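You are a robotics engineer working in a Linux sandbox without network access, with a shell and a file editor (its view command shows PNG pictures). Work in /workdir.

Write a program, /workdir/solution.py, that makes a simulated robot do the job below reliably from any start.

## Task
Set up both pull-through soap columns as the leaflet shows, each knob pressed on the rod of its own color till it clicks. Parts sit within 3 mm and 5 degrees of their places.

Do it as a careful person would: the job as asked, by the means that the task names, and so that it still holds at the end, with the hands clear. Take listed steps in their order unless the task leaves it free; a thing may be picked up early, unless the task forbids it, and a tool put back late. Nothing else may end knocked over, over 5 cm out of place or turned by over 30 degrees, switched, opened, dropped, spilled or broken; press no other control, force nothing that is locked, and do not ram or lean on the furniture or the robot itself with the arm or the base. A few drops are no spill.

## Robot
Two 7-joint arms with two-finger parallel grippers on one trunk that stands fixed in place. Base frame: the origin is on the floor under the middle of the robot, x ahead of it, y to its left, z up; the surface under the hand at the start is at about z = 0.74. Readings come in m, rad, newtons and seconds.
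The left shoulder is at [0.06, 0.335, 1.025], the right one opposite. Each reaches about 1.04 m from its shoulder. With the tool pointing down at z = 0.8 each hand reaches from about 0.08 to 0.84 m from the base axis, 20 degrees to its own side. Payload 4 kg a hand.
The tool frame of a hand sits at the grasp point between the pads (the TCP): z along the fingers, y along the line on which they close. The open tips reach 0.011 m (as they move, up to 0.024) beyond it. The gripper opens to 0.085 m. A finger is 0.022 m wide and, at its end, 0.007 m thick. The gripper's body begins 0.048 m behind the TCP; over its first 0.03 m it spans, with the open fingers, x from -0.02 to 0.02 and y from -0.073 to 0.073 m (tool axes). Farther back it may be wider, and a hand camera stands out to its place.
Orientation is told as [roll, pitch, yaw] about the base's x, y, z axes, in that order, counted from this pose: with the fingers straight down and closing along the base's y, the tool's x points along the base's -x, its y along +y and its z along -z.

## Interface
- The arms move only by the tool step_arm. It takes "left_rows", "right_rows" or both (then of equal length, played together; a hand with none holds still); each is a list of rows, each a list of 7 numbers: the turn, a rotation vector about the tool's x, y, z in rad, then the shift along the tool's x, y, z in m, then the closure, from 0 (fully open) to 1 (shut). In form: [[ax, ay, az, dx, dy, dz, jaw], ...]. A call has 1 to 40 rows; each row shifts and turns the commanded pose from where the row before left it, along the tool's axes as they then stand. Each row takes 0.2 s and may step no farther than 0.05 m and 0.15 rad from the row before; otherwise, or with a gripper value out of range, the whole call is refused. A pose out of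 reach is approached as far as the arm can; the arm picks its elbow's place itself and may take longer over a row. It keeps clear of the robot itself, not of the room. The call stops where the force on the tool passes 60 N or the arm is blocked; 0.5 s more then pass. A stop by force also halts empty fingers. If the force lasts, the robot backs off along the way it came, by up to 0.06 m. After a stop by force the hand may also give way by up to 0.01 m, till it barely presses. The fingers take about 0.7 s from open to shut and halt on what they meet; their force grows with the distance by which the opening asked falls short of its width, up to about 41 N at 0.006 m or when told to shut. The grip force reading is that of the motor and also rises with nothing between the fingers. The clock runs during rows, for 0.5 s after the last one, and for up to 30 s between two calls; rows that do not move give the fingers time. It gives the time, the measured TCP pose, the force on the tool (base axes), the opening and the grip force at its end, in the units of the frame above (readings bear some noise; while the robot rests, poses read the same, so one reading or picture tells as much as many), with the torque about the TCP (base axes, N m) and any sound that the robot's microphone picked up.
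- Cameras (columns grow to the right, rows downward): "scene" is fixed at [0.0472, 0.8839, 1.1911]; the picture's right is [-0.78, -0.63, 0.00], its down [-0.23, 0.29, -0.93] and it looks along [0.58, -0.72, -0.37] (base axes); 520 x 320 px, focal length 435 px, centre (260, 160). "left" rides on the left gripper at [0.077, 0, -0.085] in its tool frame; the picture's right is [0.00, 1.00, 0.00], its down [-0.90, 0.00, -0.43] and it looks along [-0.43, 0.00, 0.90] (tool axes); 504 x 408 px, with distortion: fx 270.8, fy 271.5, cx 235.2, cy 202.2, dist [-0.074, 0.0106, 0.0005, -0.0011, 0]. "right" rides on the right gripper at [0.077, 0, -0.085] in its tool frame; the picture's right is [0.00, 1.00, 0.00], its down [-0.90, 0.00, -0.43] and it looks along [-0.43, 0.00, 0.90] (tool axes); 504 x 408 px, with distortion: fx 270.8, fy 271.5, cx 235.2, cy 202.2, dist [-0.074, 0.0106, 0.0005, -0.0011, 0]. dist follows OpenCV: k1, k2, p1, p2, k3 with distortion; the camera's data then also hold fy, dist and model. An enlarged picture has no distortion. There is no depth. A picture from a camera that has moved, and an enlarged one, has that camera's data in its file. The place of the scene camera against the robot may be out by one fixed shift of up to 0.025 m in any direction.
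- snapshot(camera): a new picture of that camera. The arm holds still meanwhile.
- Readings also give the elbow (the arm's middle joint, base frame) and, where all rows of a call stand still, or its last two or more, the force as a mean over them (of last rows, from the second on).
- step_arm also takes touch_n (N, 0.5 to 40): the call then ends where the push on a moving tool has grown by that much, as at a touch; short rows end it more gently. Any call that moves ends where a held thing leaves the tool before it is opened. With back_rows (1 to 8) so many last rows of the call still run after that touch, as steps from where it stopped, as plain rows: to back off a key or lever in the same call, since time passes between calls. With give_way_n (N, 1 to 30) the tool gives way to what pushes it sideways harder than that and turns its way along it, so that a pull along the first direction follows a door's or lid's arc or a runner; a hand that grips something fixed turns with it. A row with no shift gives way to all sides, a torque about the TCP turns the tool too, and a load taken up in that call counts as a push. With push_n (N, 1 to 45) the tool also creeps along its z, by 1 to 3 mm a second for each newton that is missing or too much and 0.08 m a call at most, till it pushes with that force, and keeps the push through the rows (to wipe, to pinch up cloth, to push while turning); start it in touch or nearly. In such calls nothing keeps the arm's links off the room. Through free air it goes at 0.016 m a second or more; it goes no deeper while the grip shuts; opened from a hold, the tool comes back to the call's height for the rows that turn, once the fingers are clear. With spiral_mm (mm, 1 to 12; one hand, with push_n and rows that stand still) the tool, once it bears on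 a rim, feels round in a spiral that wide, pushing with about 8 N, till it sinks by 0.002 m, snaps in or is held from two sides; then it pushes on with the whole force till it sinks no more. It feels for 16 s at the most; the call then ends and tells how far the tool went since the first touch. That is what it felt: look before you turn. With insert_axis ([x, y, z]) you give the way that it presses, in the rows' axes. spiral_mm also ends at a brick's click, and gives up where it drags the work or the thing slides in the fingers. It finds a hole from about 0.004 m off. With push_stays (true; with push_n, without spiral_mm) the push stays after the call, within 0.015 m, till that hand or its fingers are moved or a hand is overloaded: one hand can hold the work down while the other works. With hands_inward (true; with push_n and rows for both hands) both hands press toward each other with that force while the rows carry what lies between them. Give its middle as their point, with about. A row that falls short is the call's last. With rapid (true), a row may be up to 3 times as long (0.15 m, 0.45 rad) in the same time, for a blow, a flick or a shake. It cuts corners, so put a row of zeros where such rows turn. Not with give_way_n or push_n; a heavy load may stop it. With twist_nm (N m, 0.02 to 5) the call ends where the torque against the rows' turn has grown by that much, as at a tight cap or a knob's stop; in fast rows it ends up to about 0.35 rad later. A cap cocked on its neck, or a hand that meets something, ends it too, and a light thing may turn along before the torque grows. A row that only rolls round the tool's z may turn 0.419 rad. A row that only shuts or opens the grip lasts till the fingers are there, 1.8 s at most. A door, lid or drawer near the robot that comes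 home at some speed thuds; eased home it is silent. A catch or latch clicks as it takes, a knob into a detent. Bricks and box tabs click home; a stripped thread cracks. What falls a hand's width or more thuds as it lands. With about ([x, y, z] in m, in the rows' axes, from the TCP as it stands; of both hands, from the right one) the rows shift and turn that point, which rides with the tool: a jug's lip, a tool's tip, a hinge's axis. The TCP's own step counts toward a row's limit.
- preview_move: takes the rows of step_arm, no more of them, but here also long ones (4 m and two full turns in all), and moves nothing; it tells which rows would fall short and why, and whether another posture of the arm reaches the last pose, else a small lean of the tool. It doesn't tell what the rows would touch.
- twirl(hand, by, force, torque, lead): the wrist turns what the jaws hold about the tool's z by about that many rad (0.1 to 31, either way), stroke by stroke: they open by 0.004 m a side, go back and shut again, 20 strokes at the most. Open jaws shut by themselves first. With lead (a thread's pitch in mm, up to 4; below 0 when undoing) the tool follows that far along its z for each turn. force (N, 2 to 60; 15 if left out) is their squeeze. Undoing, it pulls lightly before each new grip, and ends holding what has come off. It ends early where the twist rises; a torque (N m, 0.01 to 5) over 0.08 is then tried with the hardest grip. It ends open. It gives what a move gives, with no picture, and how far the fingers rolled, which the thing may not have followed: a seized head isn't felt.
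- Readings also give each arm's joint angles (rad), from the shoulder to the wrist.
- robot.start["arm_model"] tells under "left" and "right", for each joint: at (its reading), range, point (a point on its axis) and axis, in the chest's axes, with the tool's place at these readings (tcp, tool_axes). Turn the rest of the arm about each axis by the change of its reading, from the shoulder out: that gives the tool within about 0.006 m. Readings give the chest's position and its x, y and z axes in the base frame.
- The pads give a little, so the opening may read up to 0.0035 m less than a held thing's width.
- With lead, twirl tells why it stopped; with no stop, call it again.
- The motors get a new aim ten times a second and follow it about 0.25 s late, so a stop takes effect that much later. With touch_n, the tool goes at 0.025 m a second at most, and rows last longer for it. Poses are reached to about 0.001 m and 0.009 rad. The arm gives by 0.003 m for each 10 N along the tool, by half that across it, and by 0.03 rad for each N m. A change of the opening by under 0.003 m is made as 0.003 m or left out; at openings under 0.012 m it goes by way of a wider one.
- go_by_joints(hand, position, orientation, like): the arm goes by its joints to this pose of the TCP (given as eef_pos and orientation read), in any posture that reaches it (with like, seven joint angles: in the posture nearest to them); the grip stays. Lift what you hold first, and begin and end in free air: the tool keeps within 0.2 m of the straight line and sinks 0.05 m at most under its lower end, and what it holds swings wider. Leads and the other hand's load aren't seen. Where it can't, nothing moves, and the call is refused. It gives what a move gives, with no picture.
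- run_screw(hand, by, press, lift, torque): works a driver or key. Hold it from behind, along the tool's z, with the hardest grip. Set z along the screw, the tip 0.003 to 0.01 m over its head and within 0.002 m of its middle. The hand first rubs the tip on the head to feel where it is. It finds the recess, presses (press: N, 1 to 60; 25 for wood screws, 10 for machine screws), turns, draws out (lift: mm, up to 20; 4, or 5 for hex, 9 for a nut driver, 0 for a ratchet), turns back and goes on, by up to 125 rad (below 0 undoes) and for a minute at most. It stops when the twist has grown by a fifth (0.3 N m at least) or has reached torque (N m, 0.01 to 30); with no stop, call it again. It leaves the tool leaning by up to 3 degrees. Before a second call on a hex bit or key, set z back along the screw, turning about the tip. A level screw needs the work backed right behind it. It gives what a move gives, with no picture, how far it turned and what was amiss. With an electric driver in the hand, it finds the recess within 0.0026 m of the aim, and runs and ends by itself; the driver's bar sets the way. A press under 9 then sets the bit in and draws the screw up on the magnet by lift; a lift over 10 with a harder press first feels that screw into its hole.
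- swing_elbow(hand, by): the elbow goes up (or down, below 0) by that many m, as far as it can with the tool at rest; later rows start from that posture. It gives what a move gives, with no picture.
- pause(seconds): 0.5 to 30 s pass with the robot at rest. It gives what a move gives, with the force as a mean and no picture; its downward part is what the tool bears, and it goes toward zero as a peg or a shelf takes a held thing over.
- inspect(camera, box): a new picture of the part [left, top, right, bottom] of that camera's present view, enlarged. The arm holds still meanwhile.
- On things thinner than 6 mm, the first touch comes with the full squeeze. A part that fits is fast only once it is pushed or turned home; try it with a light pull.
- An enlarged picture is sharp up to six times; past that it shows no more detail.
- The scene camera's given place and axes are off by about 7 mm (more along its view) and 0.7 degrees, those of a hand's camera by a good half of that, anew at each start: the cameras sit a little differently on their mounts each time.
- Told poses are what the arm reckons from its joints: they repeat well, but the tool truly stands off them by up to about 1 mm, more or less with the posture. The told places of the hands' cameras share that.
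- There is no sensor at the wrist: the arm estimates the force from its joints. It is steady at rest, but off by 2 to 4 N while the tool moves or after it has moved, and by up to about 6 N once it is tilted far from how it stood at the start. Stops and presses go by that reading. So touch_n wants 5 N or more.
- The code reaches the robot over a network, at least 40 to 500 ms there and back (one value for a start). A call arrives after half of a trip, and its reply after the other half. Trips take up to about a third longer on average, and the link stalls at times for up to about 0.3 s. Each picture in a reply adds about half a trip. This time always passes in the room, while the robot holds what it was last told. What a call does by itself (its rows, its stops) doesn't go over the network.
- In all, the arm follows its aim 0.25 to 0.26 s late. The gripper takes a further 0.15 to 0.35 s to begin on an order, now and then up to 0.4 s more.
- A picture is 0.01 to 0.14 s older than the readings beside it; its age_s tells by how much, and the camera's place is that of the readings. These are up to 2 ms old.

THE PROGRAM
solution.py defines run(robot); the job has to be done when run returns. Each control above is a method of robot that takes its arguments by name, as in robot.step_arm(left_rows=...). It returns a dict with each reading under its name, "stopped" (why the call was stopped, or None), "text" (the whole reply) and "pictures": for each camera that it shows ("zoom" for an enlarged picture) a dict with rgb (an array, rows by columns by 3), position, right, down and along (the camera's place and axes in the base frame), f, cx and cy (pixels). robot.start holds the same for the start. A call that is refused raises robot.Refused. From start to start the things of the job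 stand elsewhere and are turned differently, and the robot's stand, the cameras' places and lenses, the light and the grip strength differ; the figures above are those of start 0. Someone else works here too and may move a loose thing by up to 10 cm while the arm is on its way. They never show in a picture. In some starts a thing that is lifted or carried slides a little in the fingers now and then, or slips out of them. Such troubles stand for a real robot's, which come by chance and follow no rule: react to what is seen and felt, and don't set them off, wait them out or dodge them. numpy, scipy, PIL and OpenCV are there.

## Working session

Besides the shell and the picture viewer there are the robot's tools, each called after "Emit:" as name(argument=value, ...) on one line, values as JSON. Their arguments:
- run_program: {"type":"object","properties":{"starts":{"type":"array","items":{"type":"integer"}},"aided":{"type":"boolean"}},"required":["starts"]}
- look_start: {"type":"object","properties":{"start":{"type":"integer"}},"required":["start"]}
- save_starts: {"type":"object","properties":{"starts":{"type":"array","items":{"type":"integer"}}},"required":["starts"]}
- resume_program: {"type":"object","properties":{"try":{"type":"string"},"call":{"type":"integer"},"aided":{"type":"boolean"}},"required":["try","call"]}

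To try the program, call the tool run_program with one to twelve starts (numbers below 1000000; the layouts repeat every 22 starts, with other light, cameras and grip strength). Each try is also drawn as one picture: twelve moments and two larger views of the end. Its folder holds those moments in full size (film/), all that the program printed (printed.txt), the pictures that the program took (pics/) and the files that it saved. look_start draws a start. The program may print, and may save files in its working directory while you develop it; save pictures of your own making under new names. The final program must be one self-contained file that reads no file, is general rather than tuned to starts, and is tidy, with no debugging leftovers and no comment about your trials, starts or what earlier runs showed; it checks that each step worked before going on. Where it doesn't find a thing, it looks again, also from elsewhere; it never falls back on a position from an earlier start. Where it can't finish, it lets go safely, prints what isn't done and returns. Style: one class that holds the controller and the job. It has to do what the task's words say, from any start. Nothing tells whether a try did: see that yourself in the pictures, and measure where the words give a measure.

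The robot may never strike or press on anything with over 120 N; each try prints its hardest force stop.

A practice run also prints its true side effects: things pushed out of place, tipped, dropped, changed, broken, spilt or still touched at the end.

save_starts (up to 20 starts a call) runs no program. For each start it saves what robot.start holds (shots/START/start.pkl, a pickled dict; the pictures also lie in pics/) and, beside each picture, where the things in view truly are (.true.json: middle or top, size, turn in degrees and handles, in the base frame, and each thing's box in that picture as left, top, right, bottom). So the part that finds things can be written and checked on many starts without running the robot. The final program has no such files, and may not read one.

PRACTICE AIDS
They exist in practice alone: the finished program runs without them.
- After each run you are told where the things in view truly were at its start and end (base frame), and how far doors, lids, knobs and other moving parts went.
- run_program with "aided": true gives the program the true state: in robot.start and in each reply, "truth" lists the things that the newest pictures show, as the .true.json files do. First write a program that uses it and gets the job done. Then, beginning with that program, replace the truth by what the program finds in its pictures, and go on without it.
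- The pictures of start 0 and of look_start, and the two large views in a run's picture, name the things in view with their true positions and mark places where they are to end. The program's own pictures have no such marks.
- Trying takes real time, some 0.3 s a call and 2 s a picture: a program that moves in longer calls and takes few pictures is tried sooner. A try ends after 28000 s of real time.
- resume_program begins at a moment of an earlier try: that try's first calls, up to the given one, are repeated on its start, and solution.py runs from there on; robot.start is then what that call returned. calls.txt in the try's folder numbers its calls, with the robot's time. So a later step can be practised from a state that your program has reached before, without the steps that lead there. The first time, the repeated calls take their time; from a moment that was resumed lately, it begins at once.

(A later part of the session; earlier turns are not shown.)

```bash
cd /workdir && sed -n 1,520p src/b_job.py
```

```text
# ---------------------------------------------------------------- the arms and the room that they need

DOWN = np.diag([-1.0, 1.0, -1.0])
FULL_OPENING = 0.085
CRUISE = TABLE + 0.19  # an empty hand travels no lower than this, above whatever may have been moved
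SURVEY_HEIGHT = TABLE + 0.29
PARKING_HEIGHT = TABLE + 0.34
EASY_POSTURE = [-0.5, 0.3, 0.0, 1.5, 0.0, 1.3, 2.6]
OUT_OF_REACH = 'the pose is out of reach'
WRIST_SOLIDS = [disc(42, -175, -95), disc(47, -330, -175), block(34, 22, -120, -72, x=73),
                block(26, 45, -185, -140, x=66), block(11, 25, -135, -88, x=-51)]


def tool_pose(state):
    """The pose for a state (x, y, z, lean about x, lean about y, heading)."""
    return frame(rotation([*state[3:5], 0]) @ rotation(UP * state[5]) @ DOWN, state[:3])


def bearing(arm, point):
    return np.arctan2(point[1] - arm.shoulder[1], point[0] - arm.shoulder[0])


def tool_state(arm, pose, roll=2.7):
    """The state for a pose, with the heading counted so that the wrist's roll is near the given one."""
    lean, outward = swing(-UP, pose[:3, 2]), bearing(arm, apply(pose, -0.309 * UP))
    heading = heading_of(rotation(-lean) @ pose[:3, :3] @ DOWN)
    middle = outward + arm.side * roll
    return np.array([*pose[:3, 3], *lean[:2], middle + wrapped(heading - middle)])


def strain(arm, pose):
    """How near the pose brings the arm to its limits: 0 is easy and 1 is out of reach."""
    upper, fore = 0.4208, 0.3143
    wrist = apply(pose, -0.309 * UP) - arm.shoulder
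    distance = np.linalg.norm(wrist)
    slope = np.arcsin(wrist[2] / distance) - np.arccos(np.clip((fore ** 2 + distance ** 2 - upper ** 2) / (2 * fore * distance), -1, 1))
    bend = np.arccos(np.clip((np.cos(slope) * unit(wrist * [1, 1, 0]) + np.sin(slope) * UP) @ pose[:3, 2], -1, 1))
    return max(ramp(distance, 0.68, 0.727), ramp(distance, 0.30, 0.255), ramp(bend, 1.8, 2.0))


def stance(arm, point, heading):
    """A pose with the TCP at the point, leaning outward no more than the reach asks for."""
    for lean in (0, 0.15, 0.3, 0.45):
        pose = tool_pose([*point, *(rotation(UP * bearing(arm, point)) @ [0, -lean, 0])[:2], heading])
        if strain(arm, pose) < 0.8:
            break
    return pose


def roll_of(arm, pose):
    return arm.side * (tool_state(arm, pose)[5] - bearing(arm, apply(pose, -0.309 * UP)))


@functools.lru_cache
def hand_cloud(*openings):
    """Points on the fingertips and on the rest of the hand at these openings, in the tool's frame."""
    fingers = [model(finger_solids(opening)).solids for opening in openings]
    return (surface(np.vstack([solids[:2] for solids in fingers]), 4 * MM),
            surface(np.vstack([solids[2:] for solids in fingers] + [model(WRIST_SOLIDS).solids]), 15 * MM))


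def relief(things, berth=8):
    """Height maps of the things, widened by 2 mm, by the hand's berth and by 16 mm."""
    heights = np.full(PLAN_SIZE, TABLE, np.float32)
    pieces = [apply(thing.pose, corners(solid)) for thing in things for solid in thing.shape.solids]
    for piece in sorted(pieces, key=lambda piece: piece[:, 2].max()):
        cv2.fillConvexPoly(heights, cv2.convexHull(np.rint(to_cells(piece)[:, ::-1]).astype(np.int32)), piece[:, 2].max())
    tight, loose, wide = (cv2.dilate(heights, cv2.getStructuringElement(cv2.MORPH_ELLIPSE, (size, size))) for size in (3, berth + 1, 17))
    return Record(tight=tight, loose=loose, wide=wide)


def look_up(plan, points):
    cells = np.clip(np.rint(to_cells(points)).astype(int), 0, np.array(PLAN_SIZE) - 1)
    return plan[cells[..., 0], cells[..., 1]]


def spread(poses, cloud):
    poses = np.asarray(poses)
    return cloud @ poses[:, :3, :3].transpose(0, 2, 1) + poses[:, None, :3, 3]


def clearance(poses, cloud, heights):
    """For each pose, the least height of the cloud's points over the map."""
    points = spread(poses, cloud)
    return (points[..., 2] - look_up(heights, points)).min(1)


def crowding(poses, openings, ground, least):
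    """For each pose, a cost for how little room the hand has; infinite where it does not fit."""
    tips, rest = hand_cloud(*openings)
    fits = (clearance(poses, tips, ground.tight) > least) & (clearance(poses, rest, ground.loose) > 3 * MM)
    cost = 0.6 * (clearance(poses, tips, ground.loose) < least) + 0.4 * (clearance(poses, rest, ground.wide) < 8 * MM)
    return np.where(fits, cost, np.inf)


def route(arm, start, end, cloud, ground, floor):
    """Three legs (up, across and down) between two states that keep the cloud off everything, or None."""
    span = (end - start)[:2]
    is_short = np.linalg.norm(span) < 0.06 and np.abs(end - start)[3:].max() < 0.4
    heights, margin = (ground.loose, 5 * MM) if is_short else (ground.wide, 14 * MM)
    share = np.linspace(0, 1, 4 + int(np.linalg.norm(span) / 0.01 + np.abs(end - start)[3:].max() / 0.1))
    options = []
    for bend in (0,) if is_short else (0, -0.07, 0.07, -0.14, 0.14):
        line = start + share[:, None] * (end - start)
        line[:, :2] += bend * np.sin(np.pi * share)[:, None] * unit(span[::-1] * [-1, 1])
        lack = margin - clearance([tool_pose(state) for state in line], cloud, heights)
        height = max([0 if is_short else floor, *(line[:, 2] + lack)[lack > 0]])
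        line[:, 2] = np.interp(share, (0, 1), np.maximum((start[2], end[2]), height))
        if all(strain(arm, tool_pose(state)) < 1 for state in line[2::3]):
            options.append((line[:, 2].mean() + 0.25 * abs(bend), [np.array([start, line[0]]), line, np.array([line[-1], end])]))
    return min(options, key=lambda option: option[0])[1] if options else None


def paced(states, shift, turn):
    """Poses along the states, eased at both ends, at most that shift and that turn apart."""
    steps = np.diff(states, axis=0)
    effort = np.r_[0, np.cumsum(np.maximum(np.linalg.norm(steps[:, :3], axis=1) / shift,
                                           (np.linalg.norm(steps[:, 3:5], axis=1) + abs(steps[:, 5])) / turn))]
    if effort[-1] < 1e-3:
        return []
    share = np.linspace(0, 1, int(1.3 * effort[-1]) + 2)[1:]
    share -= 0.3 * np.sin(2 * np.pi * share) / (2 * np.pi)
    return [tool_pose(np.array([np.interp(at * effort[-1], effort, column) for column in states.T])) for at in share]


def straight(start, end, shift):
    """Poses on the straight line to the end, at most that shift apart."""
    turn, way = rotation_vector(end[:3, :3] @ start[:3, :3].T), end[:3, 3] - start[:3, 3]
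    count = 1 + int(max(np.linalg.norm(way) / shift, np.linalg.norm(turn) / 0.1))
    return [nudged(start, np.r_[way, turn] * (index + 1) / count, start[:3, 3]) for index in range(count)]


def as_rows(start, poses, jaw):
    steps = [inverse(before) @ after for before, after in zip([start, *poses], poses)]
    return [[*map(float, rotation_vector(step[:3, :3])), *map(float, step[:3, 3]), float(jaw)] for step in steps]


def apart(one, other):
    """The distance and the angle between two poses."""
    return np.linalg.norm(one[:3, 3] - other[:3, 3]), np.linalg.norm(rotation_vector(one[:3, :3] @ other[:3, :3].T))


# ---------------------------------------------------------------- the job

# In mm. width: between the pads; tips, top: the lowest and the highest place for the pads on the standing part;
# waists: how far from its end the pads begin on the fallen part; axis: the height of the lying part's axis.
# Over the stand's foot, seat: where the part's foot ends; entries: where it first meets a hole or a pin, and of
# which part. slack: how far the fingertips pass down beside what carries the part; aside: a step back to see past it.
HANDLING = {
    'cup': Record(width=59.4, tips=10, top=20, waists=[2.5], axis=29.7,
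                  seat=17, entries=[(24, None)], slack=0, aside=0),
    'yoke': Record(width=24.1, tips=1.8, top=9, waists=[], axis=0,
                   seat=66, entries=[(75, None)], slack=6, aside=0),
    'tube': Record(width=51.6, tips=66, top=90, waists=[50, 34, 66], axis=25.8,
                   seat=21, entries=[(75, 'yoke'), (37, None)], slack=0, aside=0),
    'rod': Record(width=8, tips=101, top=126, waists=[50, 32, 68], axis=13,
                  seat=21, entries=[(111, 'tube')], slack=0, aside=30),
    'guide': Record(width=56, tips=4.5, top=15, waists=[2.5], axis=28,
                    seat=105, entries=[(147, 'rod'), (111, 'tube')], slack=8, aside=45),
    'knob': Record(width=25, tips=5, top=17, waists=[2.5], axis=12.5,
                   seat=137, entries=[(147, 'rod')], slack=0, aside=20),
}
# The angles between the hand and the part's axis, in degrees, for each way in which a part may rest.
LEANS = {'upright': (0, 12, 22, 30), 'lying': (50, 58, 66, 90), 'inverted': (130, 140, 148)}
WAYS = {'yoke': ['upright'], 'tube': ['upright', 'lying'], 'rod': ['upright', 'lying']}
ATTEMPTS = 12

# The leaflet's order: (part, colour, pocket), where pocket 1 is the left one.
ORDER = [('cup', 'orange', -1), ('cup', 'orange', 1), ('yoke', 'black', 0), ('tube', None, 1), ('tube', None, -1),
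         ('rod', 'teal', -1), ('rod', 'pink', 1), ('guide', 'white', 1), ('guide', 'white', -1),
         ('knob', 'teal', -1), ('knob', 'pink', 1)]

# How far a pose may be off: sideways, in height, in tilt and in heading.
DOUBT = {'leaflet': (0.012, 0.002, 0.004, 0.05), 'stand': (0.006, 0.001, 0.002, 0.05),
         'board': (0.008, 0.0003, 0.001, 0.05), 'ring': (0.003, 0.0005, 0.001, 0.01)}
LOOSE_DOUBT = (0.004, 0.003, 0.13, 0.06)
FALLEN_DOUBT = (0.007, 0.014, 0.25, 0.1)
SEATED_DOUBT = (0.0015, 0.0006, 0.008, 0.02)
FOUND, CONVINCING = 0.38, 0.62  # matches at which a thing counts as seen, and as seen beyond doubt


def grips(part):
    """Ways to hold the part, the best first; hold is the tool's pose in the part's frame."""
    facts, way, options = HANDLING[part.kind], way_of(part.pose), []
    for degrees, sign, more, room in itertools.product(LEANS[way], (1, -1), (0, 2, 4), (17, 9)):
        lean = np.radians(degrees)
        axes, corner = rotation([0, sign * lean, 0]) @ DOWN, 11 * np.sin(lean)
        across = max(-7, 2.5 + 11 * abs(np.cos(lean)) - facts.axis)
        if way == 'upright':
            height = facts.tips + more + corner
            tips = [(min(0, height - facts.top) / 2 * np.tan(lean), height)] * int((lean > 0 or sign > 0) and facts.tips + more < facts.top - 4)
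        elif way == 'lying':
            tips = [(min(across + 2.5 * more, facts.width / 8 - 3.5), waist + corner) for waist in facts.waists]
        else:
            tips = [(across, part.shape.hull[:, 2].max() / MM - waist - more - corner) for waist in facts.waists]
        for index, (x, z) in enumerate(tips):
            hold = frame(axes, np.array([sign * x, 0, z]) * MM - axes[:, 2] * fingertip(facts.width * MM))
            cost = (2.5 * lean if way == 'upright' else 0.4 * index) + 0.25 * more + 0.7 * (room < 10)
            options.append(Record(cost=cost, hold=hold, opening=(facts.width + room) * MM, family=(degrees, sign, index)))
    return sorted(options, key=lambda option: option.cost)


@functools.lru_cache
def pinches(kind, way):
    """Makeshift grips from above, the best first, that serve only to take a part out of a tight place."""
    part, width, options = new_thing(kind, None, np.eye(4)), HANDLING[kind].width * MM, []
    is_long = way == 'lying' and kind in ('tube', 'rod')
    offsets = np.linspace(-1, 1, 11) * (part.shape.centre[2] - 18 * MM) if is_long else (0, -6 * MM, 6 * MM)
    turns = np.radians(range(0, 360, 30 if kind == 'knob' else 180) if way == 'lying' else [0])
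    for turn, lean, offset, depth, room in itertools.product(turns, (0, 0.4, -0.4, 0.8, -0.8), offsets, (7, 2.5), (17, 9)):
        level = rotation([0, np.pi / 2 if is_long else resting_tilt(kind, way), 0]) @ rotation(UP * turn) @ DOWN
        axes, corner = level @ rotation([0, lean, 0]), 11 * abs(np.tan(lean)) * is_long
        hold = frame(axes, part.shape.centre + level[:, 0] * offset + axes[:, 2] * ((depth - corner) * MM - fingertip(width)))
        if not overlap(part, new_thing('hand', None, hold, model(finger_solids(width + room * MM))), -MM):
            cost = abs(lean) + 0.5 * abs(offset) / max(offsets) + 0.3 * abs(np.sin(2 * turn)) + 0.4 * (depth < 5) + 0.7 * (room < 10)
            options.append(Record(cost=cost, hold=hold, opening=width + room * MM, family=(turn, lean, offset)))
    return sorted(options, key=lambda option: option.cost)


def spun(shape, pose, hold, tool):
    """The tool's poses for the shape at that pose, turned about its axis; the first is the one nearest to the tool."""
    if way_of(pose) == 'lying':
        first, count = np.arctan2(pose[2, 1], pose[2, 0]), 2
    elif shape.is_round:
        wanted = pose[:3, :3].T @ tool[:3, 1]
        first, count = np.arctan2(wanted[1], wanted[0]) - np.arctan2(hold[1, 1], hold[0, 1]), 24
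    else:
        first, count = 0, 2
    return [pose @ frame(rotation(UP * (first + index * 2 * np.pi / count))) @ hold for index in range(count)]


def approach_of(pose):
    return pose[:3, 2] if way_of(pose) == 'upright' else UP


def backed_off(part, pick, more=0.0):
    """The tool's pose on its way to the pick at which the fingers are clear of the part, or that much farther back."""
    facts = HANDLING[part.kind]
    depth = facts.top - facts.tips if way_of(part.pose) == 'upright' else facts.width / 2 + 12
    return shifted(pick, approach_of(part.pose) * ((depth + 10) * MM + more))


class ColumnSetup:
    """Drives the arms, keeps track of the things on the table and works through the leaflet."""

    def __init__(self, robot):
        self.robot, self.readings, self.heard = robot, dict(robot.start), ''
        self.arms = [self.new_arm('left', 1), self.new_arm('right', -1)]
        self.leaflet, self.stand = new_thing('leaflet', 'white'), new_thing('stand', 'brown')
        self.steps = [Record(kind=kind, colour=colour, pocket=pocket, part=None, done=False, clicked=False, attempts=0)
                      for kind, colour, pocket in ORDER]
        parts = [new_thing(kind, colour) for kind, colour, _ in ORDER]
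        self.things = [self.leaflet, self.stand, *(new_thing('board', 'tan') for _ in range(2)),
                       *(part for part in parts if part.colour), *(new_thing('ring', 'brown') for _ in range(2)),
                       *(part for part in parts if not part.colour)]
        self.table, self.surveys, self.is_stale = None, 0, True

    def new_arm(self, name, side):
        arm = Record(name=name, side=side, shoulder=np.array([0.06, 0.335 * side, 1.025]),
                     parking=[0.42, 0.52 * side, PARKING_HEIGHT], is_parked=False,
                     lens=self.readings['pictures'][name], mount=None, gray=None,
                     jaw=0.0, load=None, hold=None, goal=None, heading=0.0, mishaps=0)
        arm.aim = self.tool(arm)
        arm.camera = inverse(arm.aim) @ new_view(arm.lens, name, []).told
        return arm

    # ------------------------------------------------------------ moving

    def tool(self, arm):
        axes = Rotation.from_euler('xyz', self.readings[arm.name + '_orientation']).as_matrix() @ DOWN
        return frame(axes, self.readings[arm.name + '_eef_pos'])

    def opening(self, arm):
        return float(np.clip(self.readings[arm.name + '_width'], 0, FULL_OPENING))

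    def state(self, arm):
        return tool_state(arm, arm.aim, 2.9 - self.readings[arm.name + '_joint angles'][6])

    def drive(self, arm, poses, **options):
        """Plays the poses and keeps track of the commanded pose. Returns why it stopped early, if it did."""
        arm.is_parked = False
        for first in range(0, len(poses), 40):
            batch = poses[first:first + 40]
            reply = self.robot.step_arm(**{arm.name + '_rows': as_rows(arm.aim, batch, arm.jaw)}, **options)
            self.readings.update(reply)
            self.heard += reply['text']
            tool, aim = self.tool(arm), batch[-1]
            distance, angle = apart(tool, aim)
            shift = (tool - aim)[:3, 3] * (1 if reply['stopped'] or distance > 2.5 * MM else 0.25)
            turn = rotation_vector(tool[:3, :3] @ aim[:3, :3].T) * (1 if angle > 0.04 else 0.2)
            arm.aim = nudged(aim, np.r_[shift, turn], aim[:3, 3])
            if arm.load:
                arm.load.pose = tool @ inverse(arm.hold)
                self.check_load(arm, reply['stopped'])
            if reply['stopped'] or distance > 0.015 or angle > 0.1:
                return reply['stopped'] or OUT_OF_REACH
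        return None

    def check_load(self, arm, was_stopped):
        if was_stopped and 'as was asked' not in was_stopped:
            self.readings.update(self.robot.pause(seconds=1.0))
        if not self.is_gripping(arm, arm.load):
            part, arm.load = arm.load, None
            part.pose = None
            raise RuntimeError(f'the {part.kind} slipped out of the {arm.name} hand')

    def is_gripping(self, arm, part):
        return abs(self.opening(arm) / MM + 1 - HANDLING[part.kind].width) < (6.5 if part.kind == 'knob' else 3.5)

    def set_opening(self, arm, opening):
        arm.jaw = float(np.clip(1 - opening / FULL_OPENING, 0, 1))

    def cloud(self, arm, openings, load=None, hold=None):
        tips, rest = hand_cloud(*(round(opening, 3) for opening in openings))
        carried = [apply(inverse(hold), surface(load.shape.solids, 8 * MM))] if load else []
        return np.vstack([tips[::3], rest, *carried])

    def move(self, arm, goal, floor=CRUISE):
        """Takes the hand to the goal, over and around whatever is in the way."""
        openings = [self.opening(arm)] + ([] if arm.load else [FULL_OPENING * (1 - arm.jaw)])
        cloud, ground = self.cloud(arm, openings, arm.load, arm.hold), relief(self.others())
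        legs = route(arm, self.state(arm), tool_state(arm, goal), cloud, ground, 0 if arm.load else floor)
        if legs is None:
            raise RuntimeError(f'there is no free way for the {arm.name} hand')
        poses = []
        for leg in legs:
            part = paced(leg, 0.035 if arm.load else 0.045, 0.14)
            poses += part + part[-1:]
        stopped = self.drive(arm, poses or [goal])
        if stopped == OUT_OF_REACH:
            self.untwist(arm)
        if stopped:
            raise RuntimeError(f'the {arm.name} hand was stopped: {stopped}')
        if apart(self.tool(arm), goal)[0] > 2.5 * MM:
            self.drive(arm, straight(arm.aim, goal, 0.01) + [goal])

    def slide(self, arm, shift, step=0.02):
        return self.drive(arm, straight(arm.aim, shifted(arm.aim, shift), step))

    def park(self, arm):
        """Takes the open hand out of the way, and the arm out of any twisted posture."""
        if arm.is_parked:
            return
        self.set_opening(arm, FULL_OPENING)
        self.move(arm, tool_pose([*arm.parking, 0, 0, arm.side]), CRUISE if self.surveys else SURVEY_HEIGHT)
        joints = self.readings[arm.name + '_joint angles']
        if abs(joints[0]) > 1.6 or abs(joints[4]) > 0.8:
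            self.untwist(arm)
        arm.is_parked = True

    def untwist(self, arm):
        """Lifts the hand over everything, then takes the arm by its joints to an easy posture at its parking place."""
        self.slide(arm, UP * max(0, PARKING_HEIGHT - arm.aim[2, 3]))
        if arm.aim[2, 3] > CRUISE + 0.06:
            self.readings.update(self.robot.go_by_joints(hand=arm.name, position=arm.parking,
                                                         orientation=[0, 0, arm.side], like=EASY_POSTURE))
            arm.aim = self.tool(arm)

    def take_turn(self, arm):
        for other in self.arms:
            if other is not arm:
                self.park(other)

    def can_follow(self, arm, goals):
        """Whether the robot itself expects to reach these poses one after the other."""
        states = [self.state(arm)] + [tool_state(arm, goal) for goal in goals]
        poses = [pose for leg in zip(states, states[1:]) for pose in paced(np.array(leg), 0.6, 1.4)]
        try:
            return 'every row is in reach' in self.robot.preview_move(**{arm.name + '_rows': as_rows(arm.aim, poses, arm.jaw)})['text']
        except self.robot.Refused:
            return True

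    # ------------------------------------------------------------ looking

    def others(self, thing=None):
        """The things that stand on the table at known places, but for this one."""
        return [other for other in self.things
                if other.pose is not None and not among(other, [thing, *(arm.load for arm in self.arms)])]

    def seated(self):
        return [step.part for step in self.steps if step.done]

    def loose_parts(self):
        return [thing for thing in self.things if thing.kind in PARTS and not among(thing, self.seated())]

    def nearer_arm(self, point):
        return self.arms[int(point[1] < 0)]

    def look(self, arm, around=(), margin=0.012, box=None):
        """A picture from the hand's camera: the whole view, or enlarged around these things."""
        tool, lens = self.tool(arm), arm.lens
        size = np.array(lens['rgb'].shape[1::-1])
        if around:
            local = apply(inverse(tool @ arm.camera), np.vstack([apply(thing.pose, thing.shape.hull) for thing in around]))
            rays = np.clip(local[:, :2] / np.maximum(local[:, 2:], 0.02), -1.2, 1.2)
            pixels = lens['f'] * rays * (1 + lens['dist'][0] * (rays ** 2).sum(1))[:, None] + [lens['cx'], lens['cy']]
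            extent = np.ptp(pixels, axis=0) + 2 * margin * lens['f'] / max(0.05, local[:, 2].min())
            extent = size * np.clip((extent / size).max(), 0.2, 1)
            corner = np.clip((pixels.min(0) + pixels.max(0) - extent) / 2, 0, size - extent)
            box = [*corner, *(corner + extent)]
        picture = self.robot.inspect(camera=arm.name, box=[int(edge) for edge in box or [0, 0, *size]])['pictures']['zoom']
        blockers = [new_thing('hand', None, tool, model(finger_solids(self.opening(arm))))]
        view = new_view(picture, arm.name, blockers + ([moved(arm.load, arm.load.pose)] if arm.load else []))
        self.calibrate_view(arm, view)
        return view

    @staticmethod
    def calibrate_view(arm, view):
        view.gray, view.camera = arm.gray, view.told if arm.mount is None else view.told @ arm.mount

    def adopt(self, thing, found):
        """Takes over a fitted pose; what sits on the stand goes along with it."""
        pose = found.pose
        if thing is self.stand:
            wanted = np.pi / 2 if thing.pose is None else heading_of(thing.pose)
            if abs(wrapped(heading_of(pose) - wanted)) > np.pi / 2:
                pose = pose @ frame(rotation(UP * np.pi))
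            for part in self.seated():
                part.pose = pose @ inverse(thing.pose) @ part.pose
        elif thing.kind in ('tube', 'yoke'):
            outward = unit((centre_of(found) - self.nearer_arm(centre_of(found)).shoulder) * [1, 1, 0])
            if pose[:3, 2] @ (UP - 0.5 * outward) < -0.05:
                pose = pose @ frame(rotation([np.pi, 0, 0]), 2 * thing.shape.centre)
        thing.pose, thing.match = pose, found.match

    def sightings(self, thing, views, others, way):
        """Fits of the thing, resting on the table in that way, at the likeliest places in the views."""
        views = [unexplained(view, [self.table, *others]) for view in views]
        wide = views if thing.kind == 'tube' else [view for view in views if view.f < 300] or views
        poses = candidates(thing, way, wide, lies_over(self.table, plan_points(TABLE), 0.012),
                           TABLE + 4 * MM * (thing.kind in PARTS), 7 if thing.kind == 'tube' else 3)
        return self.likely_fits(thing, poses, views, others, DOUBT.get(thing.kind, LOOSE_DOUBT))

    def sightings_aloft(self, part, views):
        """Fits of a part that may have fallen onto other things or against them."""
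        others, mounted = self.others(part), [self.stand, *self.seated()]
        misleading = [other for other in others if other is self.leaflet or other.colour == part.colour
                      or not part.colour and not among(other, mounted)]
        views = [unexplained(view, [self.table, *misleading]) for view in views if view.f > 300]
        heights = cv2.dilate(relief([other for other in others if other is not self.leaflet]).tight, np.ones((41, 41)))
        poses = [pose for way in WAYS.get(part.kind, LEANS) for rise in (12, 36, 70, 112)
                 for pose in candidates(part, way, views, heights > TABLE + 0.65 * rise * MM, TABLE + rise * MM, 2)]
        seats = [self.seat(step) for step in self.steps if step.kind == part.kind and not step.done]
        return (self.likely_fits(part, poses, views, others, FALLEN_DOUBT)
                + self.likely_fits(part, seats, views, others, LOOSE_DOUBT))

    def likely_fits(self, thing, poses, views, others, doubt):
        guesses = [moved(thing, pose) for pose in poses]
        fits = [fit(guess, clearest(guess, views, others, 3), others, doubt) for guess in guesses]
        return [found for found in fits if found.match > FOUND and self.is_possible(found, others)]

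    def is_possible(self, thing, others):
        """Whether the part would rest on something, outside of the other things."""
        if thing.kind not in PARTS:
            return True
        hull = apply(thing.pose, thing.shape.hull)
        below = clearance([np.eye(4)], hull, relief(others).loose)[0]
        return (hull[:, 2].min() > TABLE - 6 * MM and below < 8 * MM and lies_over(self.table, centre_of(thing))
                and all(gap(thing, other) > 0.03 for other in others if other.kind == thing.kind)
                and all(overlap(thing, other, 3 * MM) < 0.02 for other in others if gap(thing, other) < 0.3))

    def find(self, thing, views):
        """Searches the views for the thing, however it rests. Returns the best fit, or None."""
        others, fits = self.others(thing), []
        for way in WAYS.get(thing.kind, LEANS) if thing.kind in PARTS else ['upright']:
            fits += self.sightings(thing, views, others, way)
            if fits and likeliest(fits).match > CONVINCING:
                return likeliest(fits)
        if thing.was_lifted and self.stand.pose is not None:
            fits += self.sightings_aloft(thing, views)
        return likeliest(fits)

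    def survey(self):
        """Looks over the whole table with both hands and finds every thing that is not on the stand."""
        views, shift = {}, 0.035 * np.array([(0, 0), (1, 1), (-1, -1), (1, -1), (-1, 1)][self.surveys % 5])
        for arm in self.arms:
            self.take_turn(arm)
            self.set_opening(arm, FULL_OPENING)
            views[arm.name] = []
            for x, y in np.array([(0.42, 0.16), (0.62, 0.18), (0.61, 0.38), (0.38, 0.37)]) + shift:
                place = [x, y * arm.side, SURVEY_HEIGHT]
                self.move(arm, tool_pose([*place, 0, 0, bearing(arm, place) + 0.4 * arm.side]), SURVEY_HEIGHT)
                views[arm.name] += [self.look(arm, box=box) for box in (None, (0, 30, 280, 257), (200, 30, 480, 257))]
            if arm.gray is None:
                arm.gray = table_gray(views[arm.name])
        self.surveys += 1
        for arm in self.arms[::-1]:
            for view in views[arm.name]:
                self.calibrate_view(arm, view)
        self.table = table_top(sum(views.values(), []))
        for arm in self.arms[::-1]:
            if arm.mount is None:
                self.place_things([self.leaflet, self.stand], sum(views.values(), []), keep=True)
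                views[arm.name] += self.calibrate(arm)
                for view in views[arm.name]:
                    self.calibrate_view(arm, view)
        views, checked = sum(views.values(), []), []
        self.table = table_top(views)
        self.check_seated(views)
        things = [thing for thing in self.things if not among(thing, self.seated())]
        for _ in range(3):
            self.place_things(things, views)
            things = [thing for thing in things if thing.kind in PARTS and (thing.pose is None or thing.match < CONVINCING - 0.1)]
            unsure = [thing for thing in things if thing.pose is not None and all(gap(thing, other) > 0.02 for other in checked)]
            if not unsure:
                break
            for thing in unsure:
                checked.append(moved(thing, thing.pose))
                spot = new_thing('spot', None, frame(origin=centre_of(thing)), model([disc(45, -20, 45)]))
                views.append(self.look(self.reach_over(centre_of(thing)), [spot, thing]))
        for part in self.loose_parts():
            if part.pose is not None:
                others = self.others(part)
                self.adopt(part, self.at_rest(part, clearest(part, views, others, 3), others))
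        self.is_stale = self.surveys < 3 and any(part.pose is None for part in self.loose_parts())

    def check_seated(self, views):
        """Takes back each step whose part has nothing on it yet and is no longer in its place."""
```

```bash
cd /workdir && sed -n 520,1075p src/b_job.py
```

```text
        """Takes back each step whose part has nothing on it yet and is no longer in its place."""
        self.place_things([self.stand], views)
        for index, step in enumerate(self.steps):
            if step.done and not any(later.done and later.pocket * step.pocket >= 0 for later in self.steps[index + 1:]):
                part, others = by_edges(step.part), self.others(step.part)
                if fit(part, clearest(part, views, others, 3), others, SEATED_DOUBT).match < FOUND + 0.1:
                    step.done = self.sits_in_place(self.reach_over(centre_of(part)), step)

    def reach_over(self, point):
        """Brings the nearer hand straight over the point, and returns its arm."""
        arm = self.nearer_arm(point)
        self.take_turn(arm)
        self.move(arm, stance(arm, [*point[:2], CRUISE + 0.02], bearing(arm, point) + 0.6 * arm.side))
        return arm

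    def place_things(self, things, views, keep=False):
        """Confirms the things that are where they were, then searches for the rest."""
        missing = []
        for thing in things:
            if thing.pose is not None and not keep:
                others = self.others(thing)
                guess = moved(thing, thing.pose if thing.kind in PARTS else levelled(thing.pose))
                found = fit(guess, clearest(guess, views, others, 3), others, DOUBT.get(thing.kind, LOOSE_DOUBT))
                if found.match > FOUND + 0.1:
                    self.adopt(thing, found)
                    continue
            if thing.pose is None or not keep:
                missing.append(thing)
        for thing in missing:
            if thing.kind in PARTS:
                thing.pose = None
        for thing in missing:
            found = self.find(thing, views)
            if found:
                self.adopt(thing, found)

    def calibrate(self, arm):
        """Finds how the camera sits on the hand, from views of the stand from all sides."""
        if self.stand.pose is None:
            raise RuntimeError('the stand was not found')
        self.take_turn(arm)
        centre, ground, views = centre_of(self.stand), relief(self.others()), []
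        outward = bearing(arm, centre)
        for roll, out, across in ((0.45, 0.0, 0.0), (1.8, 0.3, 0.0), (3.3, 0.45, 0.0), (4.7, 0.15, 0.25)):
            for distance, more in itertools.product((0.30, 0.34, 0.38), (0, 0.15, 0.3)):
                lean = rotation(UP * outward) @ [across * arm.side, -out - more, 0]
                pose = tool_pose([0, 0, 0, *lean[:2], outward + arm.side * roll])
                pose = shifted(pose, centre - apply(pose @ arm.camera, UP * distance))
                if (pose[2, 3] > CRUISE - 0.01 and strain(arm, pose) < 0.9
                        and clearance([pose], hand_cloud(FULL_OPENING)[1], ground.wide)[0] > 0.025 and self.can_follow(arm, [pose])):
                    self.move(arm, pose)
                    views.append(self.look(arm, [self.stand], 0.025))
                    break
        fits = [(fit(self.stand, [view], [self.leaflet] * (self.leaflet.pose is not None), (0.007, 0.007, 0.01, 0.05)), view) for view in views]
        fits = [(found, trace(found, view, [])) for found, view in fits if found.match > CONVINCING]
        if len(fits) < 3:
            self.stand.pose = None
            raise RuntimeError('the stand was not seen well enough to calibrate on')
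        arm.mount, self.stand.pose = mount_correction(self.stand, fits)
        return views

    def refresh(self, view, skip):
        """Follows up any loose part that the view should show and does not."""
        for part in self.loose_parts():
            if among(part, self.others(skip)):
                others = self.others(part)
                seen = trace(part, view, others)
                match = fit(part, [view], others, LOOSE_DOUBT).match if seen and seen.share > 0.5 else 1
                found = self.find(part, [view]) if match < FOUND else None
                if found and found.match > FOUND + 0.1 and gap(found, part) < 0.14:
                    self.adopt(part, found)
                elif match < FOUND / 2:
                    self.is_stale = True

    def measure(self, part, views):
        """The best fit of a loose part near its known place."""
        others, part = self.others(part), by_edges(part)
        best = fit(part, views, others, LOOSE_DOUBT)
        if best.match < CONVINCING + 0.1 or part.kind == 'knob':
            rival = likeliest([fit(guess, views, others, LOOSE_DOUBT) for guess in other_attitudes(part)])
            best = rival if rival.evidence > best.evidence + 3 else best
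        return self.at_rest(best, views, others)

    @staticmethod
    def at_rest(found, views, others):
        """The fit of the part as it would rest there, if that agrees with the views; else the free fit."""
        rest = settled(found, others)
        rest = fit(rest, views, others, (0.002, 0.001, 0.004 + 0.1 * min(0.3, np.sin(tilt_of(rest.pose))), 0.03))
        if any(overlap(rest, other, 1.5 * MM) > 0.02 for other in others if other.kind == 'stand'):
            rest = judged(settled(rest, others), views, others)
        return rest if rest.match > found.match - 0.08 or rest.evidence > found.evidence else found

    def locate(self, arm, part):
        """Finds the part from above, also where someone has moved it."""
        whole, close = self.look(arm), self.look(arm, [part], 0.02)
        self.refresh(whole, part)
        found = self.measure(part, [close])
        if found.match < FOUND + 0.05 or not self.is_possible(found, self.others(part)):
            found = self.find(part, [whole])
        if not found:
            part.pose = None
            raise RuntimeError(f'the {part.kind} is no longer where it was')
        self.adopt(part, found)

    def locate_stand(self, view):
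        others = self.others(self.stand)
        found = fit(moved(self.stand, levelled(self.stand.pose)), [view], others, (0.003, 0.001, 0.002, 0.02))
        if found.match < FOUND + 0.1:
            found = likeliest(self.sightings(self.stand, [view], [other for other in others if not among(other, self.seated())], 'upright'))
        if not found:
            raise RuntimeError('the stand is no longer where it was')
        self.adopt(self.stand, found)

    def measure_load(self, arm):
        """Finds how the part sits in the fingers."""
        part, tool = arm.load, self.tool(arm)
        view = self.look(arm, [part], 0.012)
        view.blockers = view.blockers[:1]
        guess, doubt = by_edges(part), (0.002, 0.002, 0.04, 0.03)
        best = fit(guess, [view], [], doubt)
        if best.match < CONVINCING:
            grip = apply(tool, UP * (fingertip(self.opening(arm)) - 6 * MM))
            slips = [nudged(guess.pose, np.r_[-UP * drop, tool[:3, 1] * angle], grip)
                     for angle in (-0.36, -0.24, -0.12, 0, 0.12, 0.24, 0.36) for drop in (0, 5 * MM, 10 * MM)]
            slipped = likeliest([fit(moved(guess, pose), [view], [], doubt) for pose in slips])
            best = slipped if slipped.match > best.match + 0.08 else best
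        if best.match > FOUND:
            part.pose, arm.hold = best.pose, inverse(best.pose) @ tool

    # ------------------------------------------------------------ planning

    def seat(self, step):
        return self.stand.pose @ frame(origin=(step.pocket * POCKET, 0, HANDLING[step.kind].seat * MM))

    def free_spots(self, part, way):
        """Flat, free places where the part can rest in that way, near it and within reach of both arms."""
        heights, cloud, goals = relief(self.others(part)).tight, surface(part.shape.solids, 0.012), []
        is_flat = (heights == cv2.dilate(heights, None)) & (heights < TABLE + 7 * MM) & lies_over(self.table, plan_points(TABLE))
        room = cv2.distanceTransform(is_flat.astype(np.uint8), cv2.DIST_L2, 5) * CELL
        points = lattice(np.arange(0.3, 0.67, 0.02), np.arange(-0.44, 0.45, 0.02), [0])
        points[:, 2] = look_up(heights, points)
        turns = [0] if part.shape.is_round and way == 'upright' else [0, 1, -1]
        for turn in turns:
            poses = [resting(part.shape, rotation(UP * (bearing(self.nearer_arm(point), point) + np.pi + 1.4 * turn))
                             @ rotation([0, resting_tilt(part.kind, way), 0]), point) for point in points]
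            margins = look_up(room, spread(poses, cloud)).min(1)
            costs = (np.linalg.norm(points[:, :2] - [0.45, 0], axis=1) + 0.5 * np.linalg.norm((points - part.pose[:3, 3])[:, :2], axis=1)
                     + 0.3 * abs(turn) + 0.3 * ramp(margins, 0.035, 0.01) + np.where(margins > 0.01, 0, np.inf))
            for _ in range(6):
                best = costs.argmin()
                if np.isfinite(costs[best]):
                    goals.append(Record(pose=poses[best], rise=0.02, step=None, cost=costs[best], slack=0))
                costs[np.linalg.norm(points - points[best], axis=1) < 0.1] = np.inf
        return goals

    def seat_goal(self, step):
        facts = HANDLING[step.kind]
        return Record(pose=self.seat(step), rise=(facts.entries[0][0] - facts.seat + 16) * MM, step=step, cost=0,
                      slack=facts.slack * MM)

    def moves(self, part, step):
        """Grips, goals and maps for the part's next move, by preference: to its seat, its foot, its side, or just clear."""
        way, ground = way_of(part.pose), relief(self.others(part))
        if way == 'upright':
            yield grips(part), [self.seat_goal(step)], ground
        if way != 'inverted':
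            yield grips(part), self.free_spots(part, 'upright'), ground
        if way != 'upright':
            spots = [goal for goal in self.free_spots(part, 'lying') if self.can_be_stood_up(moved(part, goal.pose), ground)]
            yield grips(part), spots, ground
        yield pinches(part.kind, way), self.free_spots(part, way), relief(self.others(part), berth=4)

    def can_be_stood_up(self, part, ground):
        grip = next(grip for grip in grips(part) if grip.family == (LEANS['lying'][1], 1, 0))
        return self.pickings(self.nearer_arm(part.pose[:3, 3]), part, grip, ground)[1].min() < 2

    def pose_costs(self, arm, poses, room, ceiling):
        """The cost of working at each pose, given the cost of the room there; the arm must also reach the ceiling."""
        costs = np.array(room, float)
        for index in np.nonzero(np.isfinite(costs))[0]:
            pose = poses[index]
            roll, effort = roll_of(arm, pose), max(strain(arm, shifted(pose, UP * rise)) for rise in (0, max(0, ceiling - pose[2, 3])))
            lean = tilt_of(pose @ frame(DOWN))
            usable = effort < 1 and 0.3 < roll < 5.15 and lean < 1.35
            costs[index] += 1.2 * effort ** 2 + 0.6 * lean + 0.3 * ramp(roll, 0.6, 0.3) if usable else np.inf
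        return costs

    def pickings(self, arm, part, grip, ground):
        """The tool's poses that take the part with this grip, and their costs."""
        poses, openings = spun(part.shape, part.pose, grip.hold, arm.aim), (HANDLING[part.kind].width * MM, grip.opening)
        room = np.maximum(*(crowding([shifted(pose, approach_of(part.pose) * rise) for pose in poses], openings, ground, MM)
                            for rise in (0, 0.03)))
        return poses, grip.cost + self.pose_costs(arm, poses, room, CRUISE) + 0.5 * (arm.side * part.pose[1, 3] < 0)

    def placings(self, arm, part, hold, goal, ground, least):
        """The tool's poses that put the part at the goal, and their costs."""
        width = HANDLING[part.kind].width * MM
        poses = spun(part.shape, goal.pose, hold, arm.aim)
        room = crowding(poses, (width, width + 12 * MM), ground, least - goal.slack)
        return poses, goal.cost + self.pose_costs(arm, poses, room, max(CRUISE, poses[0][2, 3] + goal.rise))

    def plans(self, part, options, goals, ground, inertia):
        """Ways to take the part to one of the goals, the cheapest first; inertia favours the hand's present turn."""
        plans, served = [], set()
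        for grip, arm in itertools.product(options, self.arms):
            if (grip.family, arm.name) in served or sum(plan.cost < grip.cost + 1 for plan in plans) >= 6:
                continue
            picks, pick_costs = self.pickings(arm, part, grip, ground)
            if not np.isfinite(pick_costs).any():
                continue
            states = np.array([tool_state(arm, pick) for pick in picks])
            pick_costs += abs(states - self.state(arm))[:, 3:].sum(1) * (0.08 + inertia) + 2 * inertia * arm.is_parked
            ends = []
            for goal in goals:
                places, place_costs = self.placings(arm, part, grip.hold, goal, ground, 0.5 * MM)
                ends += [(place, cost, goal) for place, cost in zip(places, place_costs) if np.isfinite(cost)]
            if ends or len(goals) > 1:
                served.add((grip.family, arm.name))
            if not ends:
                continue
            turns = abs(states[:, 5:] - [tool_state(arm, place)[5] for place, _, _ in ends])
            costs = pick_costs[:, None] + [cost for _, cost, _ in ends] + 0.1 * turns
            for _ in range(2):
                first, second = np.unravel_index(costs.argmin(), costs.shape)
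                if np.isfinite(costs[first, second]):
                    plans.append(Record(cost=costs[first, second], arm=arm, pick=picks[first], place=ends[second][0],
                                        goal=ends[second][2], opening=grip.opening, hold=grip.hold))
                costs[abs(states[:, 5] - states[first, 5]) < 0.6] = np.inf
        return sorted(plans, key=lambda plan: plan.cost)

    def plan(self, part, step, inertia):
        """The best way to take the part toward its seat that the robot can follow, or None."""
        width = HANDLING[part.kind].width * MM
        for options, goals, ground in self.moves(part, step):
            for plan in self.plans(part, options, goals, ground, inertia)[:12]:
                arm, above = plan.arm, shifted(plan.place, UP * plan.goal.rise)
                legs = route(arm, tool_state(arm, plan.pick), tool_state(arm, above), self.cloud(arm, [width], part, plan.hold), ground, 0)
                if legs:
                    self.take_turn(arm)
                    way = [shifted(plan.pick, UP * 0.06), plan.pick, tool_pose(legs[1][0]), tool_pose(legs[1][-1]), plan.place]
                    if self.can_follow(arm, way):
                        return plan
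        return None

    def placing(self, arm, goal):
        """The tool's pose that puts the held part at the goal, as the part now sits in the fingers."""
        poses, costs = self.placings(arm, arm.load, arm.hold, goal, relief(self.others()), (-2 if goal.step else -12) * MM)
        costs += 0.6 * abs(np.array([tool_state(arm, pose)[5] for pose in poses]) - arm.heading)
        if not np.isfinite(costs.min()):
            raise RuntimeError(f'the {arm.load.kind} cannot be put down as it is held')
< truncated lines 251-267 >
...lf.set_opening(arm, plan.opening)
            if looks > 1 and distance < 0.008 and angle < 0.15:
                break
            if looks and np.linalg.norm((self.tool(arm) - hover)[:2, 3]) < 0.06:
                self.move(arm, hover, 0)
            else:
                high = shifted(hover, UP * max(0.02, CRUISE - hover[2, 3]))
                self.move(arm, high if way_of(part.pose) == 'upright' else stance(arm, high[:3, 3], tool_state(arm, high)[5]))
            self.locate(arm, part)
        else:
            raise RuntimeError(f'the {part.kind} was not seen at the same place twice')
        self.grip(arm, part, plan)
        self.slide(arm, UP * 0.025, 0.009)
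        return arm

    def grip(self, arm, part, plan):
        """Lowers the open hand over the part and shuts it."""
        self.drive(arm, straight(arm.aim, backed_off(part, plan.pick), 0.008))
        lag = (self.tool(arm) - arm.aim)[:3, 3]
        late = shifted(plan.pick, approach_of(part.pose) * 0.004 - lag)
        self.drive(arm, straight(arm.aim, late, 0.005) + straight(late, shifted(plan.pick, -lag), 0.002), touch_n=8)
        if apart(self.tool(arm), plan.pick)[0] > 3.5 * MM:
            raise RuntimeError(f'the fingers met something on their way to the {part.kind}')
        self.set_opening(arm, 0)
        self.drive(arm, [arm.aim])
        if not self.is_gripping(arm, part):
            self.set_opening(arm, plan.opening)
            self.drive(arm, [arm.aim])
            raise RuntimeError(f'the {part.kind} is not in the grip')
        arm.load, arm.hold, arm.goal, arm.mishaps = part, plan.hold, plan.goal, 0
        arm.heading, part.was_lifted = tool_state(arm, plan.place)[5], True

    def release(self, arm, rise):
        """Lets go of the load and draws the hand off upward."""
        part, arm.load = arm.load, None
        self.set_opening(arm, HANDLING[part.kind].width * MM + 12 * MM)
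        self.drive(arm, [arm.aim])
        self.slide(arm, UP * rise, 0.015)

    def set_down(self, arm, goal):
        """Puts the load down on a free spot."""
        self.move(arm, shifted(self.placing(arm, goal), UP * goal.rise))
        self.measure_load(arm)
        place = self.placing(arm, goal)
        self.move(arm, shifted(place, UP * 0.012))
        self.drive(arm, straight(arm.aim, shifted(place, -UP * 0.004), 0.0015), touch_n=6)
        arm.load.pose = goal.pose
        self.release(arm, 0.06)

    def put_aside(self, arm):
        """Puts the load down where that is easiest; after each mishap it tries the next spot."""
        part, ground = arm.load, relief(self.others())
        options = [(self.placings(arm, part, arm.hold, goal, ground, -12 * MM)[1].min() + (way == 'lying'), goal)
                   for way in WAYS.get(part.kind, ('upright', 'lying')) for goal in self.free_spots(part, way)]
        goals = [goal for cost, goal in sorted(options, key=lambda option: option[0]) if np.isfinite(cost)]
        if not goals:
            raise RuntimeError(f'there is no free spot for the {part.kind}')
        self.set_down(arm, goals[max(0, arm.mishaps - 2) % len(goals)])

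    def lower_and_release(self, arm):
        """Lowers the load onto whatever is below it."""
        self.drive(arm, straight(arm.aim, shifted(arm.aim, UP * (TABLE - arm.aim[2, 3])), 0.004), touch_n=6)
        self.release(arm, 0.06)

    def entries(self, arm, step):
        """The points at which the part's foot meets the parts that take it, the highest first."""
        facts, points = HANDLING[step.kind], []
        for height, kind in facts.entries:
            point = apply(self.stand.pose, [step.pocket * POCKET, 0, height * MM])
            host = next((other for other in self.steps if other.kind == kind and other.pocket in (0, step.pocket)), None)
            if host:
                guess = new_thing('rod top' if kind == 'rod' else kind, None, self.seat(host))
                top = new_thing('top', None, frame(origin=point), model([disc(36 if kind != 'rod' else 14, -25, 0)]))
                found = fit(guess, [self.look(arm, [top], 0.006)], self.others(host.part), SEATED_DOUBT)
                if found.match > FOUND + 0.1:
                    point[:2] = apply(found.pose, apply(inverse(guess.pose), point))[:2]
            points.append(point)
        return points

    def insert(self, arm, step):
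        """Lowers the held part into its seat by sight and by feel, and lets go of it there."""
        part, facts = arm.load, HANDLING[step.kind]
        for _ in range(3):
            goal = self.seat_goal(step)
            above = shifted(self.placing(arm, goal), UP * goal.rise)
            aside = shifted(above, -unit(above[:3, 0] * [1, 1, 0]) * facts.aside * MM)
            is_free = strain(arm, aside) < 1 and clearance([aside], self.cloud(arm, [facts.width * MM], part, arm.hold), relief(self.others()).loose)[0] > 6 * MM
            self.move(arm, aside if is_free else above)
            whole = self.look(arm)
            self.locate_stand(whole)
            self.measure_load(arm)
            if apart(self.seat(step), goal.pose)[0] < 0.01 and apart(self.placing(arm, goal), above)[1] < 0.25:
                break
        entries, goal = self.entries(arm, step), self.seat_goal(step)
        place = self.placing(arm, goal)

        def tool_at(point, rise):
            return shifted(place, point + UP * rise - goal.pose[:3, 3])

        self.move(arm, tool_at(entries[0], 0.016))
        self.drive(arm, straight(arm.aim, tool_at(entries[0], 0.005), 0.004))
        lag = ((self.tool(arm) - arm.aim) @ inverse(arm.hold))[:3, 3] * [1, 1, 0]
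        if step.kind == 'tube':
            lag -= self.pass_yoke(arm, step, tool_at(entries[0] - lag, 0))
        way = [tool_at(point - lag, rise) for point in entries for rise in (0.004, -0.003)]
        bottom = np.array([*entries[-1][:2], goal.pose[2, 3]]) - lag
        if entries[-1][2] - bottom[2] > 0.01:
            way.append(tool_at(bottom, 0.003))
        way.append(tool_at(bottom, -0.006))
        self.heard = ''
        for force in (8, 12, 16):
            poses = []
            for end in way:
                start = poses[-1] if poses else arm.aim
                if end[2, 3] < start[2, 3]:
                    poses += straight(start, end, 0.0045 if start[2, 3] - end[2, 3] > 0.012 else 0.0015)
            self.drive(arm, poses, touch_n=force)
            if part.pose[2, 3] - goal.pose[2, 3] < 3.2 * MM or step.kind == 'knob' and part.pose[2, 3] < entries[0][2] - 5 * MM:
                break
        else:
            height = part.pose[2, 3]
            self.slide(arm, UP * (entries[0][2] + 0.016 - height), 0.008)
            raise RuntimeError(f'the {part.kind} stuck {(height - goal.pose[2, 3]) / MM:.0f} mm above its seat')
        if step.kind == 'knob':
            for force in (18, 26):
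                if not self.has_clicked():
                    self.drive(arm, straight(arm.aim, tool_at(bottom, -force * 0.7 * MM), 0.001), touch_n=force)
            self.slide(arm, UP * 0.002)
        else:
            self.centre(arm, goal.pose)
        self.release(arm, (facts.top - facts.tips + 45) * MM + 0.025 * (step.kind == 'guide'))
        step.clicked = step.kind == 'knob' and self.has_clicked()

    def centre(self, arm, seat):
        """Eases the held part, within the play of its seat, toward the middle."""
        for _ in range(3):
            offset = (seat - arm.load.pose)[:3, 3] * [1, 1, 0]
            if 0.9 * MM < np.linalg.norm(offset) < 4 * MM:
                self.drive(arm, [shifted(arm.aim, 0.8 * offset + UP * 0.3 * MM)] * 2)

    def pass_yoke(self, arm, step, entry):
        """Takes the tube's foot through the yoke, which tips at a touch. Returns the sideways shift that frees it."""
        shift, probes = np.zeros(3), np.vstack([circle(1.6, 0, count=6), circle(2.8, 0, count=8)]) * MM
        for depth in (0.006, 0.014, 0.024):
            self.drive(arm, straight(arm.aim, shifted(entry, shift - UP * depth), 0.0015), touch_n=7)
            if self.is_yoke_level(arm, step):
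                continue
            middle = arm.aim
            for probe in probes:
                self.drive(arm, straight(arm.aim, shifted(middle, probe), 0.001))
                if self.is_yoke_level(arm, step):
                    shift += probe
                    break
            else:
                self.drive(arm, [middle] + straight(middle, shifted(entry, UP * 0.016), 0.003))
                raise RuntimeError('the tube tips the yoke')
        return shift

    def is_yoke_level(self, arm, step):
        host = next(other for other in self.steps if other.kind == 'yoke')
        level, view = self.seat(host), self.look(arm, [host.part], 0.01)
        hinge, axis = apply(level, [step.pocket * 24 * MM, 0, 0]), level[:3, 1] * step.pocket
        guesses = [moved(by_edges(host.part), nudged(level, np.r_[0, 0, 0, axis * angle], hinge)) for angle in (0, 0.1, 0.2, 0.3)]
        found = likeliest([fit(guess, [view], self.others(host.part), (0.0015, 0.001, 0.03, 0.02)) for guess in guesses])
        return tilt_of(found.pose) < 0.04

    def has_clicked(self):
        return 'snap' in self.heard or 'click' in self.heard

    def press(self, arm, step):
        """Presses the knob that sits on its rod with the shut fingers, till it clicks or goes no farther."""
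        top = apply(self.seat(step), UP * 0.022)
        touch = stance(arm, top, self.state(arm)[5])
        touch = shifted(touch, -touch[:3, 2] * fingertip(0))
        self.set_opening(arm, 0)
        self.move(arm, shifted(touch, UP * 0.04), 0)
        self.drive(arm, straight(arm.aim, shifted(touch, UP * 0.015), 0.005))
        self.heard = ''
        is_home = self.drive(arm, straight(arm.aim, shifted(touch, -UP * 0.028), 0.0012), touch_n=35)
        self.drive(arm, straight(arm.aim, shifted(touch, UP * 0.035), 0.01))
        self.set_opening(arm, 0.04)
        self.drive(arm, [arm.aim])
        step.clicked = self.has_clicked()
        if not step.clicked and not is_home:
            raise RuntimeError('the knob did not click')

    def true_up(self, arm, step):
        """If pressing the knob on has pushed its rod aside, grips it anew and eases it back. Returns the arm above it."""
        knob = step.part
        for _ in range(3):
            self.sits_in_place(arm, step, 0.45)
            is_aside = self.is_at_seat(step, knob.pose, 2) and not self.is_at_seat(step, knob.pose, 0.45)
            plan = is_aside and self.plan(knob, step, 2)
            if not plan or not plan.goal.step:
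                break
            arm = plan.arm
            self.set_opening(arm, plan.opening)
            self.move(arm, backed_off(knob, plan.pick, 0.012), 0)
            self.grip(arm, knob, plan)
            self.centre(arm, self.seat(step))
            self.release(arm, 0.055)
        return arm

    def is_at_seat(self, step, pose, slack=1.0):
        """Whether the part's top is within 3 mm and 5 degrees of its place, or so many times that."""
        top = UP * HANDLING[step.kind].top * MM
        x, y, z = apply(pose, top) - apply(self.seat(step), top)
        return max(np.hypot(x, y), abs(z)) < 3 * MM * slack and tilt_of(pose) < np.radians(5) * slack

    def sits_in_place(self, arm, step, slack=1.0):
        """Whether the part is seen in its seat; if it is seen off it, that pose is noted."""
        part, whole = step.part, self.look(arm)
        part.pose = self.seat(step)
        self.locate_stand(whole)
        self.refresh(whole, part)
        part.pose = self.seat(step)
        guess = new_thing(part.kind, None, part.pose)
        found = fit(guess, [self.look(arm, [part], 0.01)], self.others(part), (0.0015, 0.002, 0.02, 0.02))
        if found.match > FOUND and not self.is_at_seat(step, found.pose, slack):
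            part.pose = found.pose
        return found.match > FOUND and self.is_at_seat(step, found.pose, slack)

    def choose_part(self, step):
        """The part for the step: of two alike, the one that is at the seat already or else the one on its side."""
        parts = [part for part in self.loose_parts() if (part.kind, part.colour) == (step.kind, step.colour) and part.pose is not None]
        if not parts:
            raise RuntimeError(f'the {step.kind} was not found')
        return max(parts, key=lambda part: step.pocket * part.pose[1, 3] + 10 * self.is_at_seat(step, part.pose, 4))

    def next_step(self):
        return next((step for step in self.steps if not step.done), None)

    def advance(self, step):
        """Takes the step's part one move further: to its seat, or to a better place to start from."""
        arm = next((arm for arm in self.arms if arm.load), None)
        if arm and arm.mishaps > 1:
            self.put_aside(arm)
            return
        if not arm and self.is_stale:
            self.survey()
            if step is not self.next_step():
                return
        if not arm:
            part = step.part = step.part if step.clicked else self.choose_part(step)
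            if step.clicked or self.is_at_seat(step, part.pose, 4):
                arm = self.reach_over(self.seat(step)[:3, 3])
            if not arm or step.kind != 'knob' and not self.sits_in_place(arm, step):
                arm = self.fetch(part, step)
        if arm.load and not arm.goal.step:
            self.set_down(arm, arm.goal)
            return
        if arm.load:
            self.insert(arm, step)
        if step.kind == 'knob' and not step.clicked:
            self.press(arm, step)
        if step.kind == 'knob':
            arm = self.true_up(arm, step)
        step.done = self.sits_in_place(arm, step)
        if not step.done:
            raise RuntimeError(f'the {step.kind} does not sit in its place')

    def attempt(self, action, subject):
        """Carries out the action. After a mishap the empty hands draw off upward, and the table is due for a survey."""
        try:
            action(subject)
        except Exception as mishap:
            print(f'Mishap: {mishap}.')
            self.is_stale = True
            for arm in self.arms:
                arm.mishaps += 1
                if not arm.load and arm.aim[2, 3] < CRUISE:
                    self.slide(arm, UP * min(0.08, CRUISE - arm.aim[2, 3]), 0.015)

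    def run(self):
        for arm in self.arms:
            self.attempt(self.park, arm)
        while (step := self.next_step()) and step.attempts < ATTEMPTS:
            step.attempts += 1
            self.attempt(self.advance, step)
        for arm in self.arms:
            for action in (self.put_aside, self.lower_and_release):
                if arm.load:
                    self.attempt(action, arm)
            self.attempt(self.park, arm)
        left = [' '.join(filter(None, (step.colour, step.kind))) for step in self.steps if not step.done]
        print(f'Not done: {", ".join(left)}.' if left else 'Both columns are set up.')


def run(robot):
    ColumnSetup(robot).run()
```

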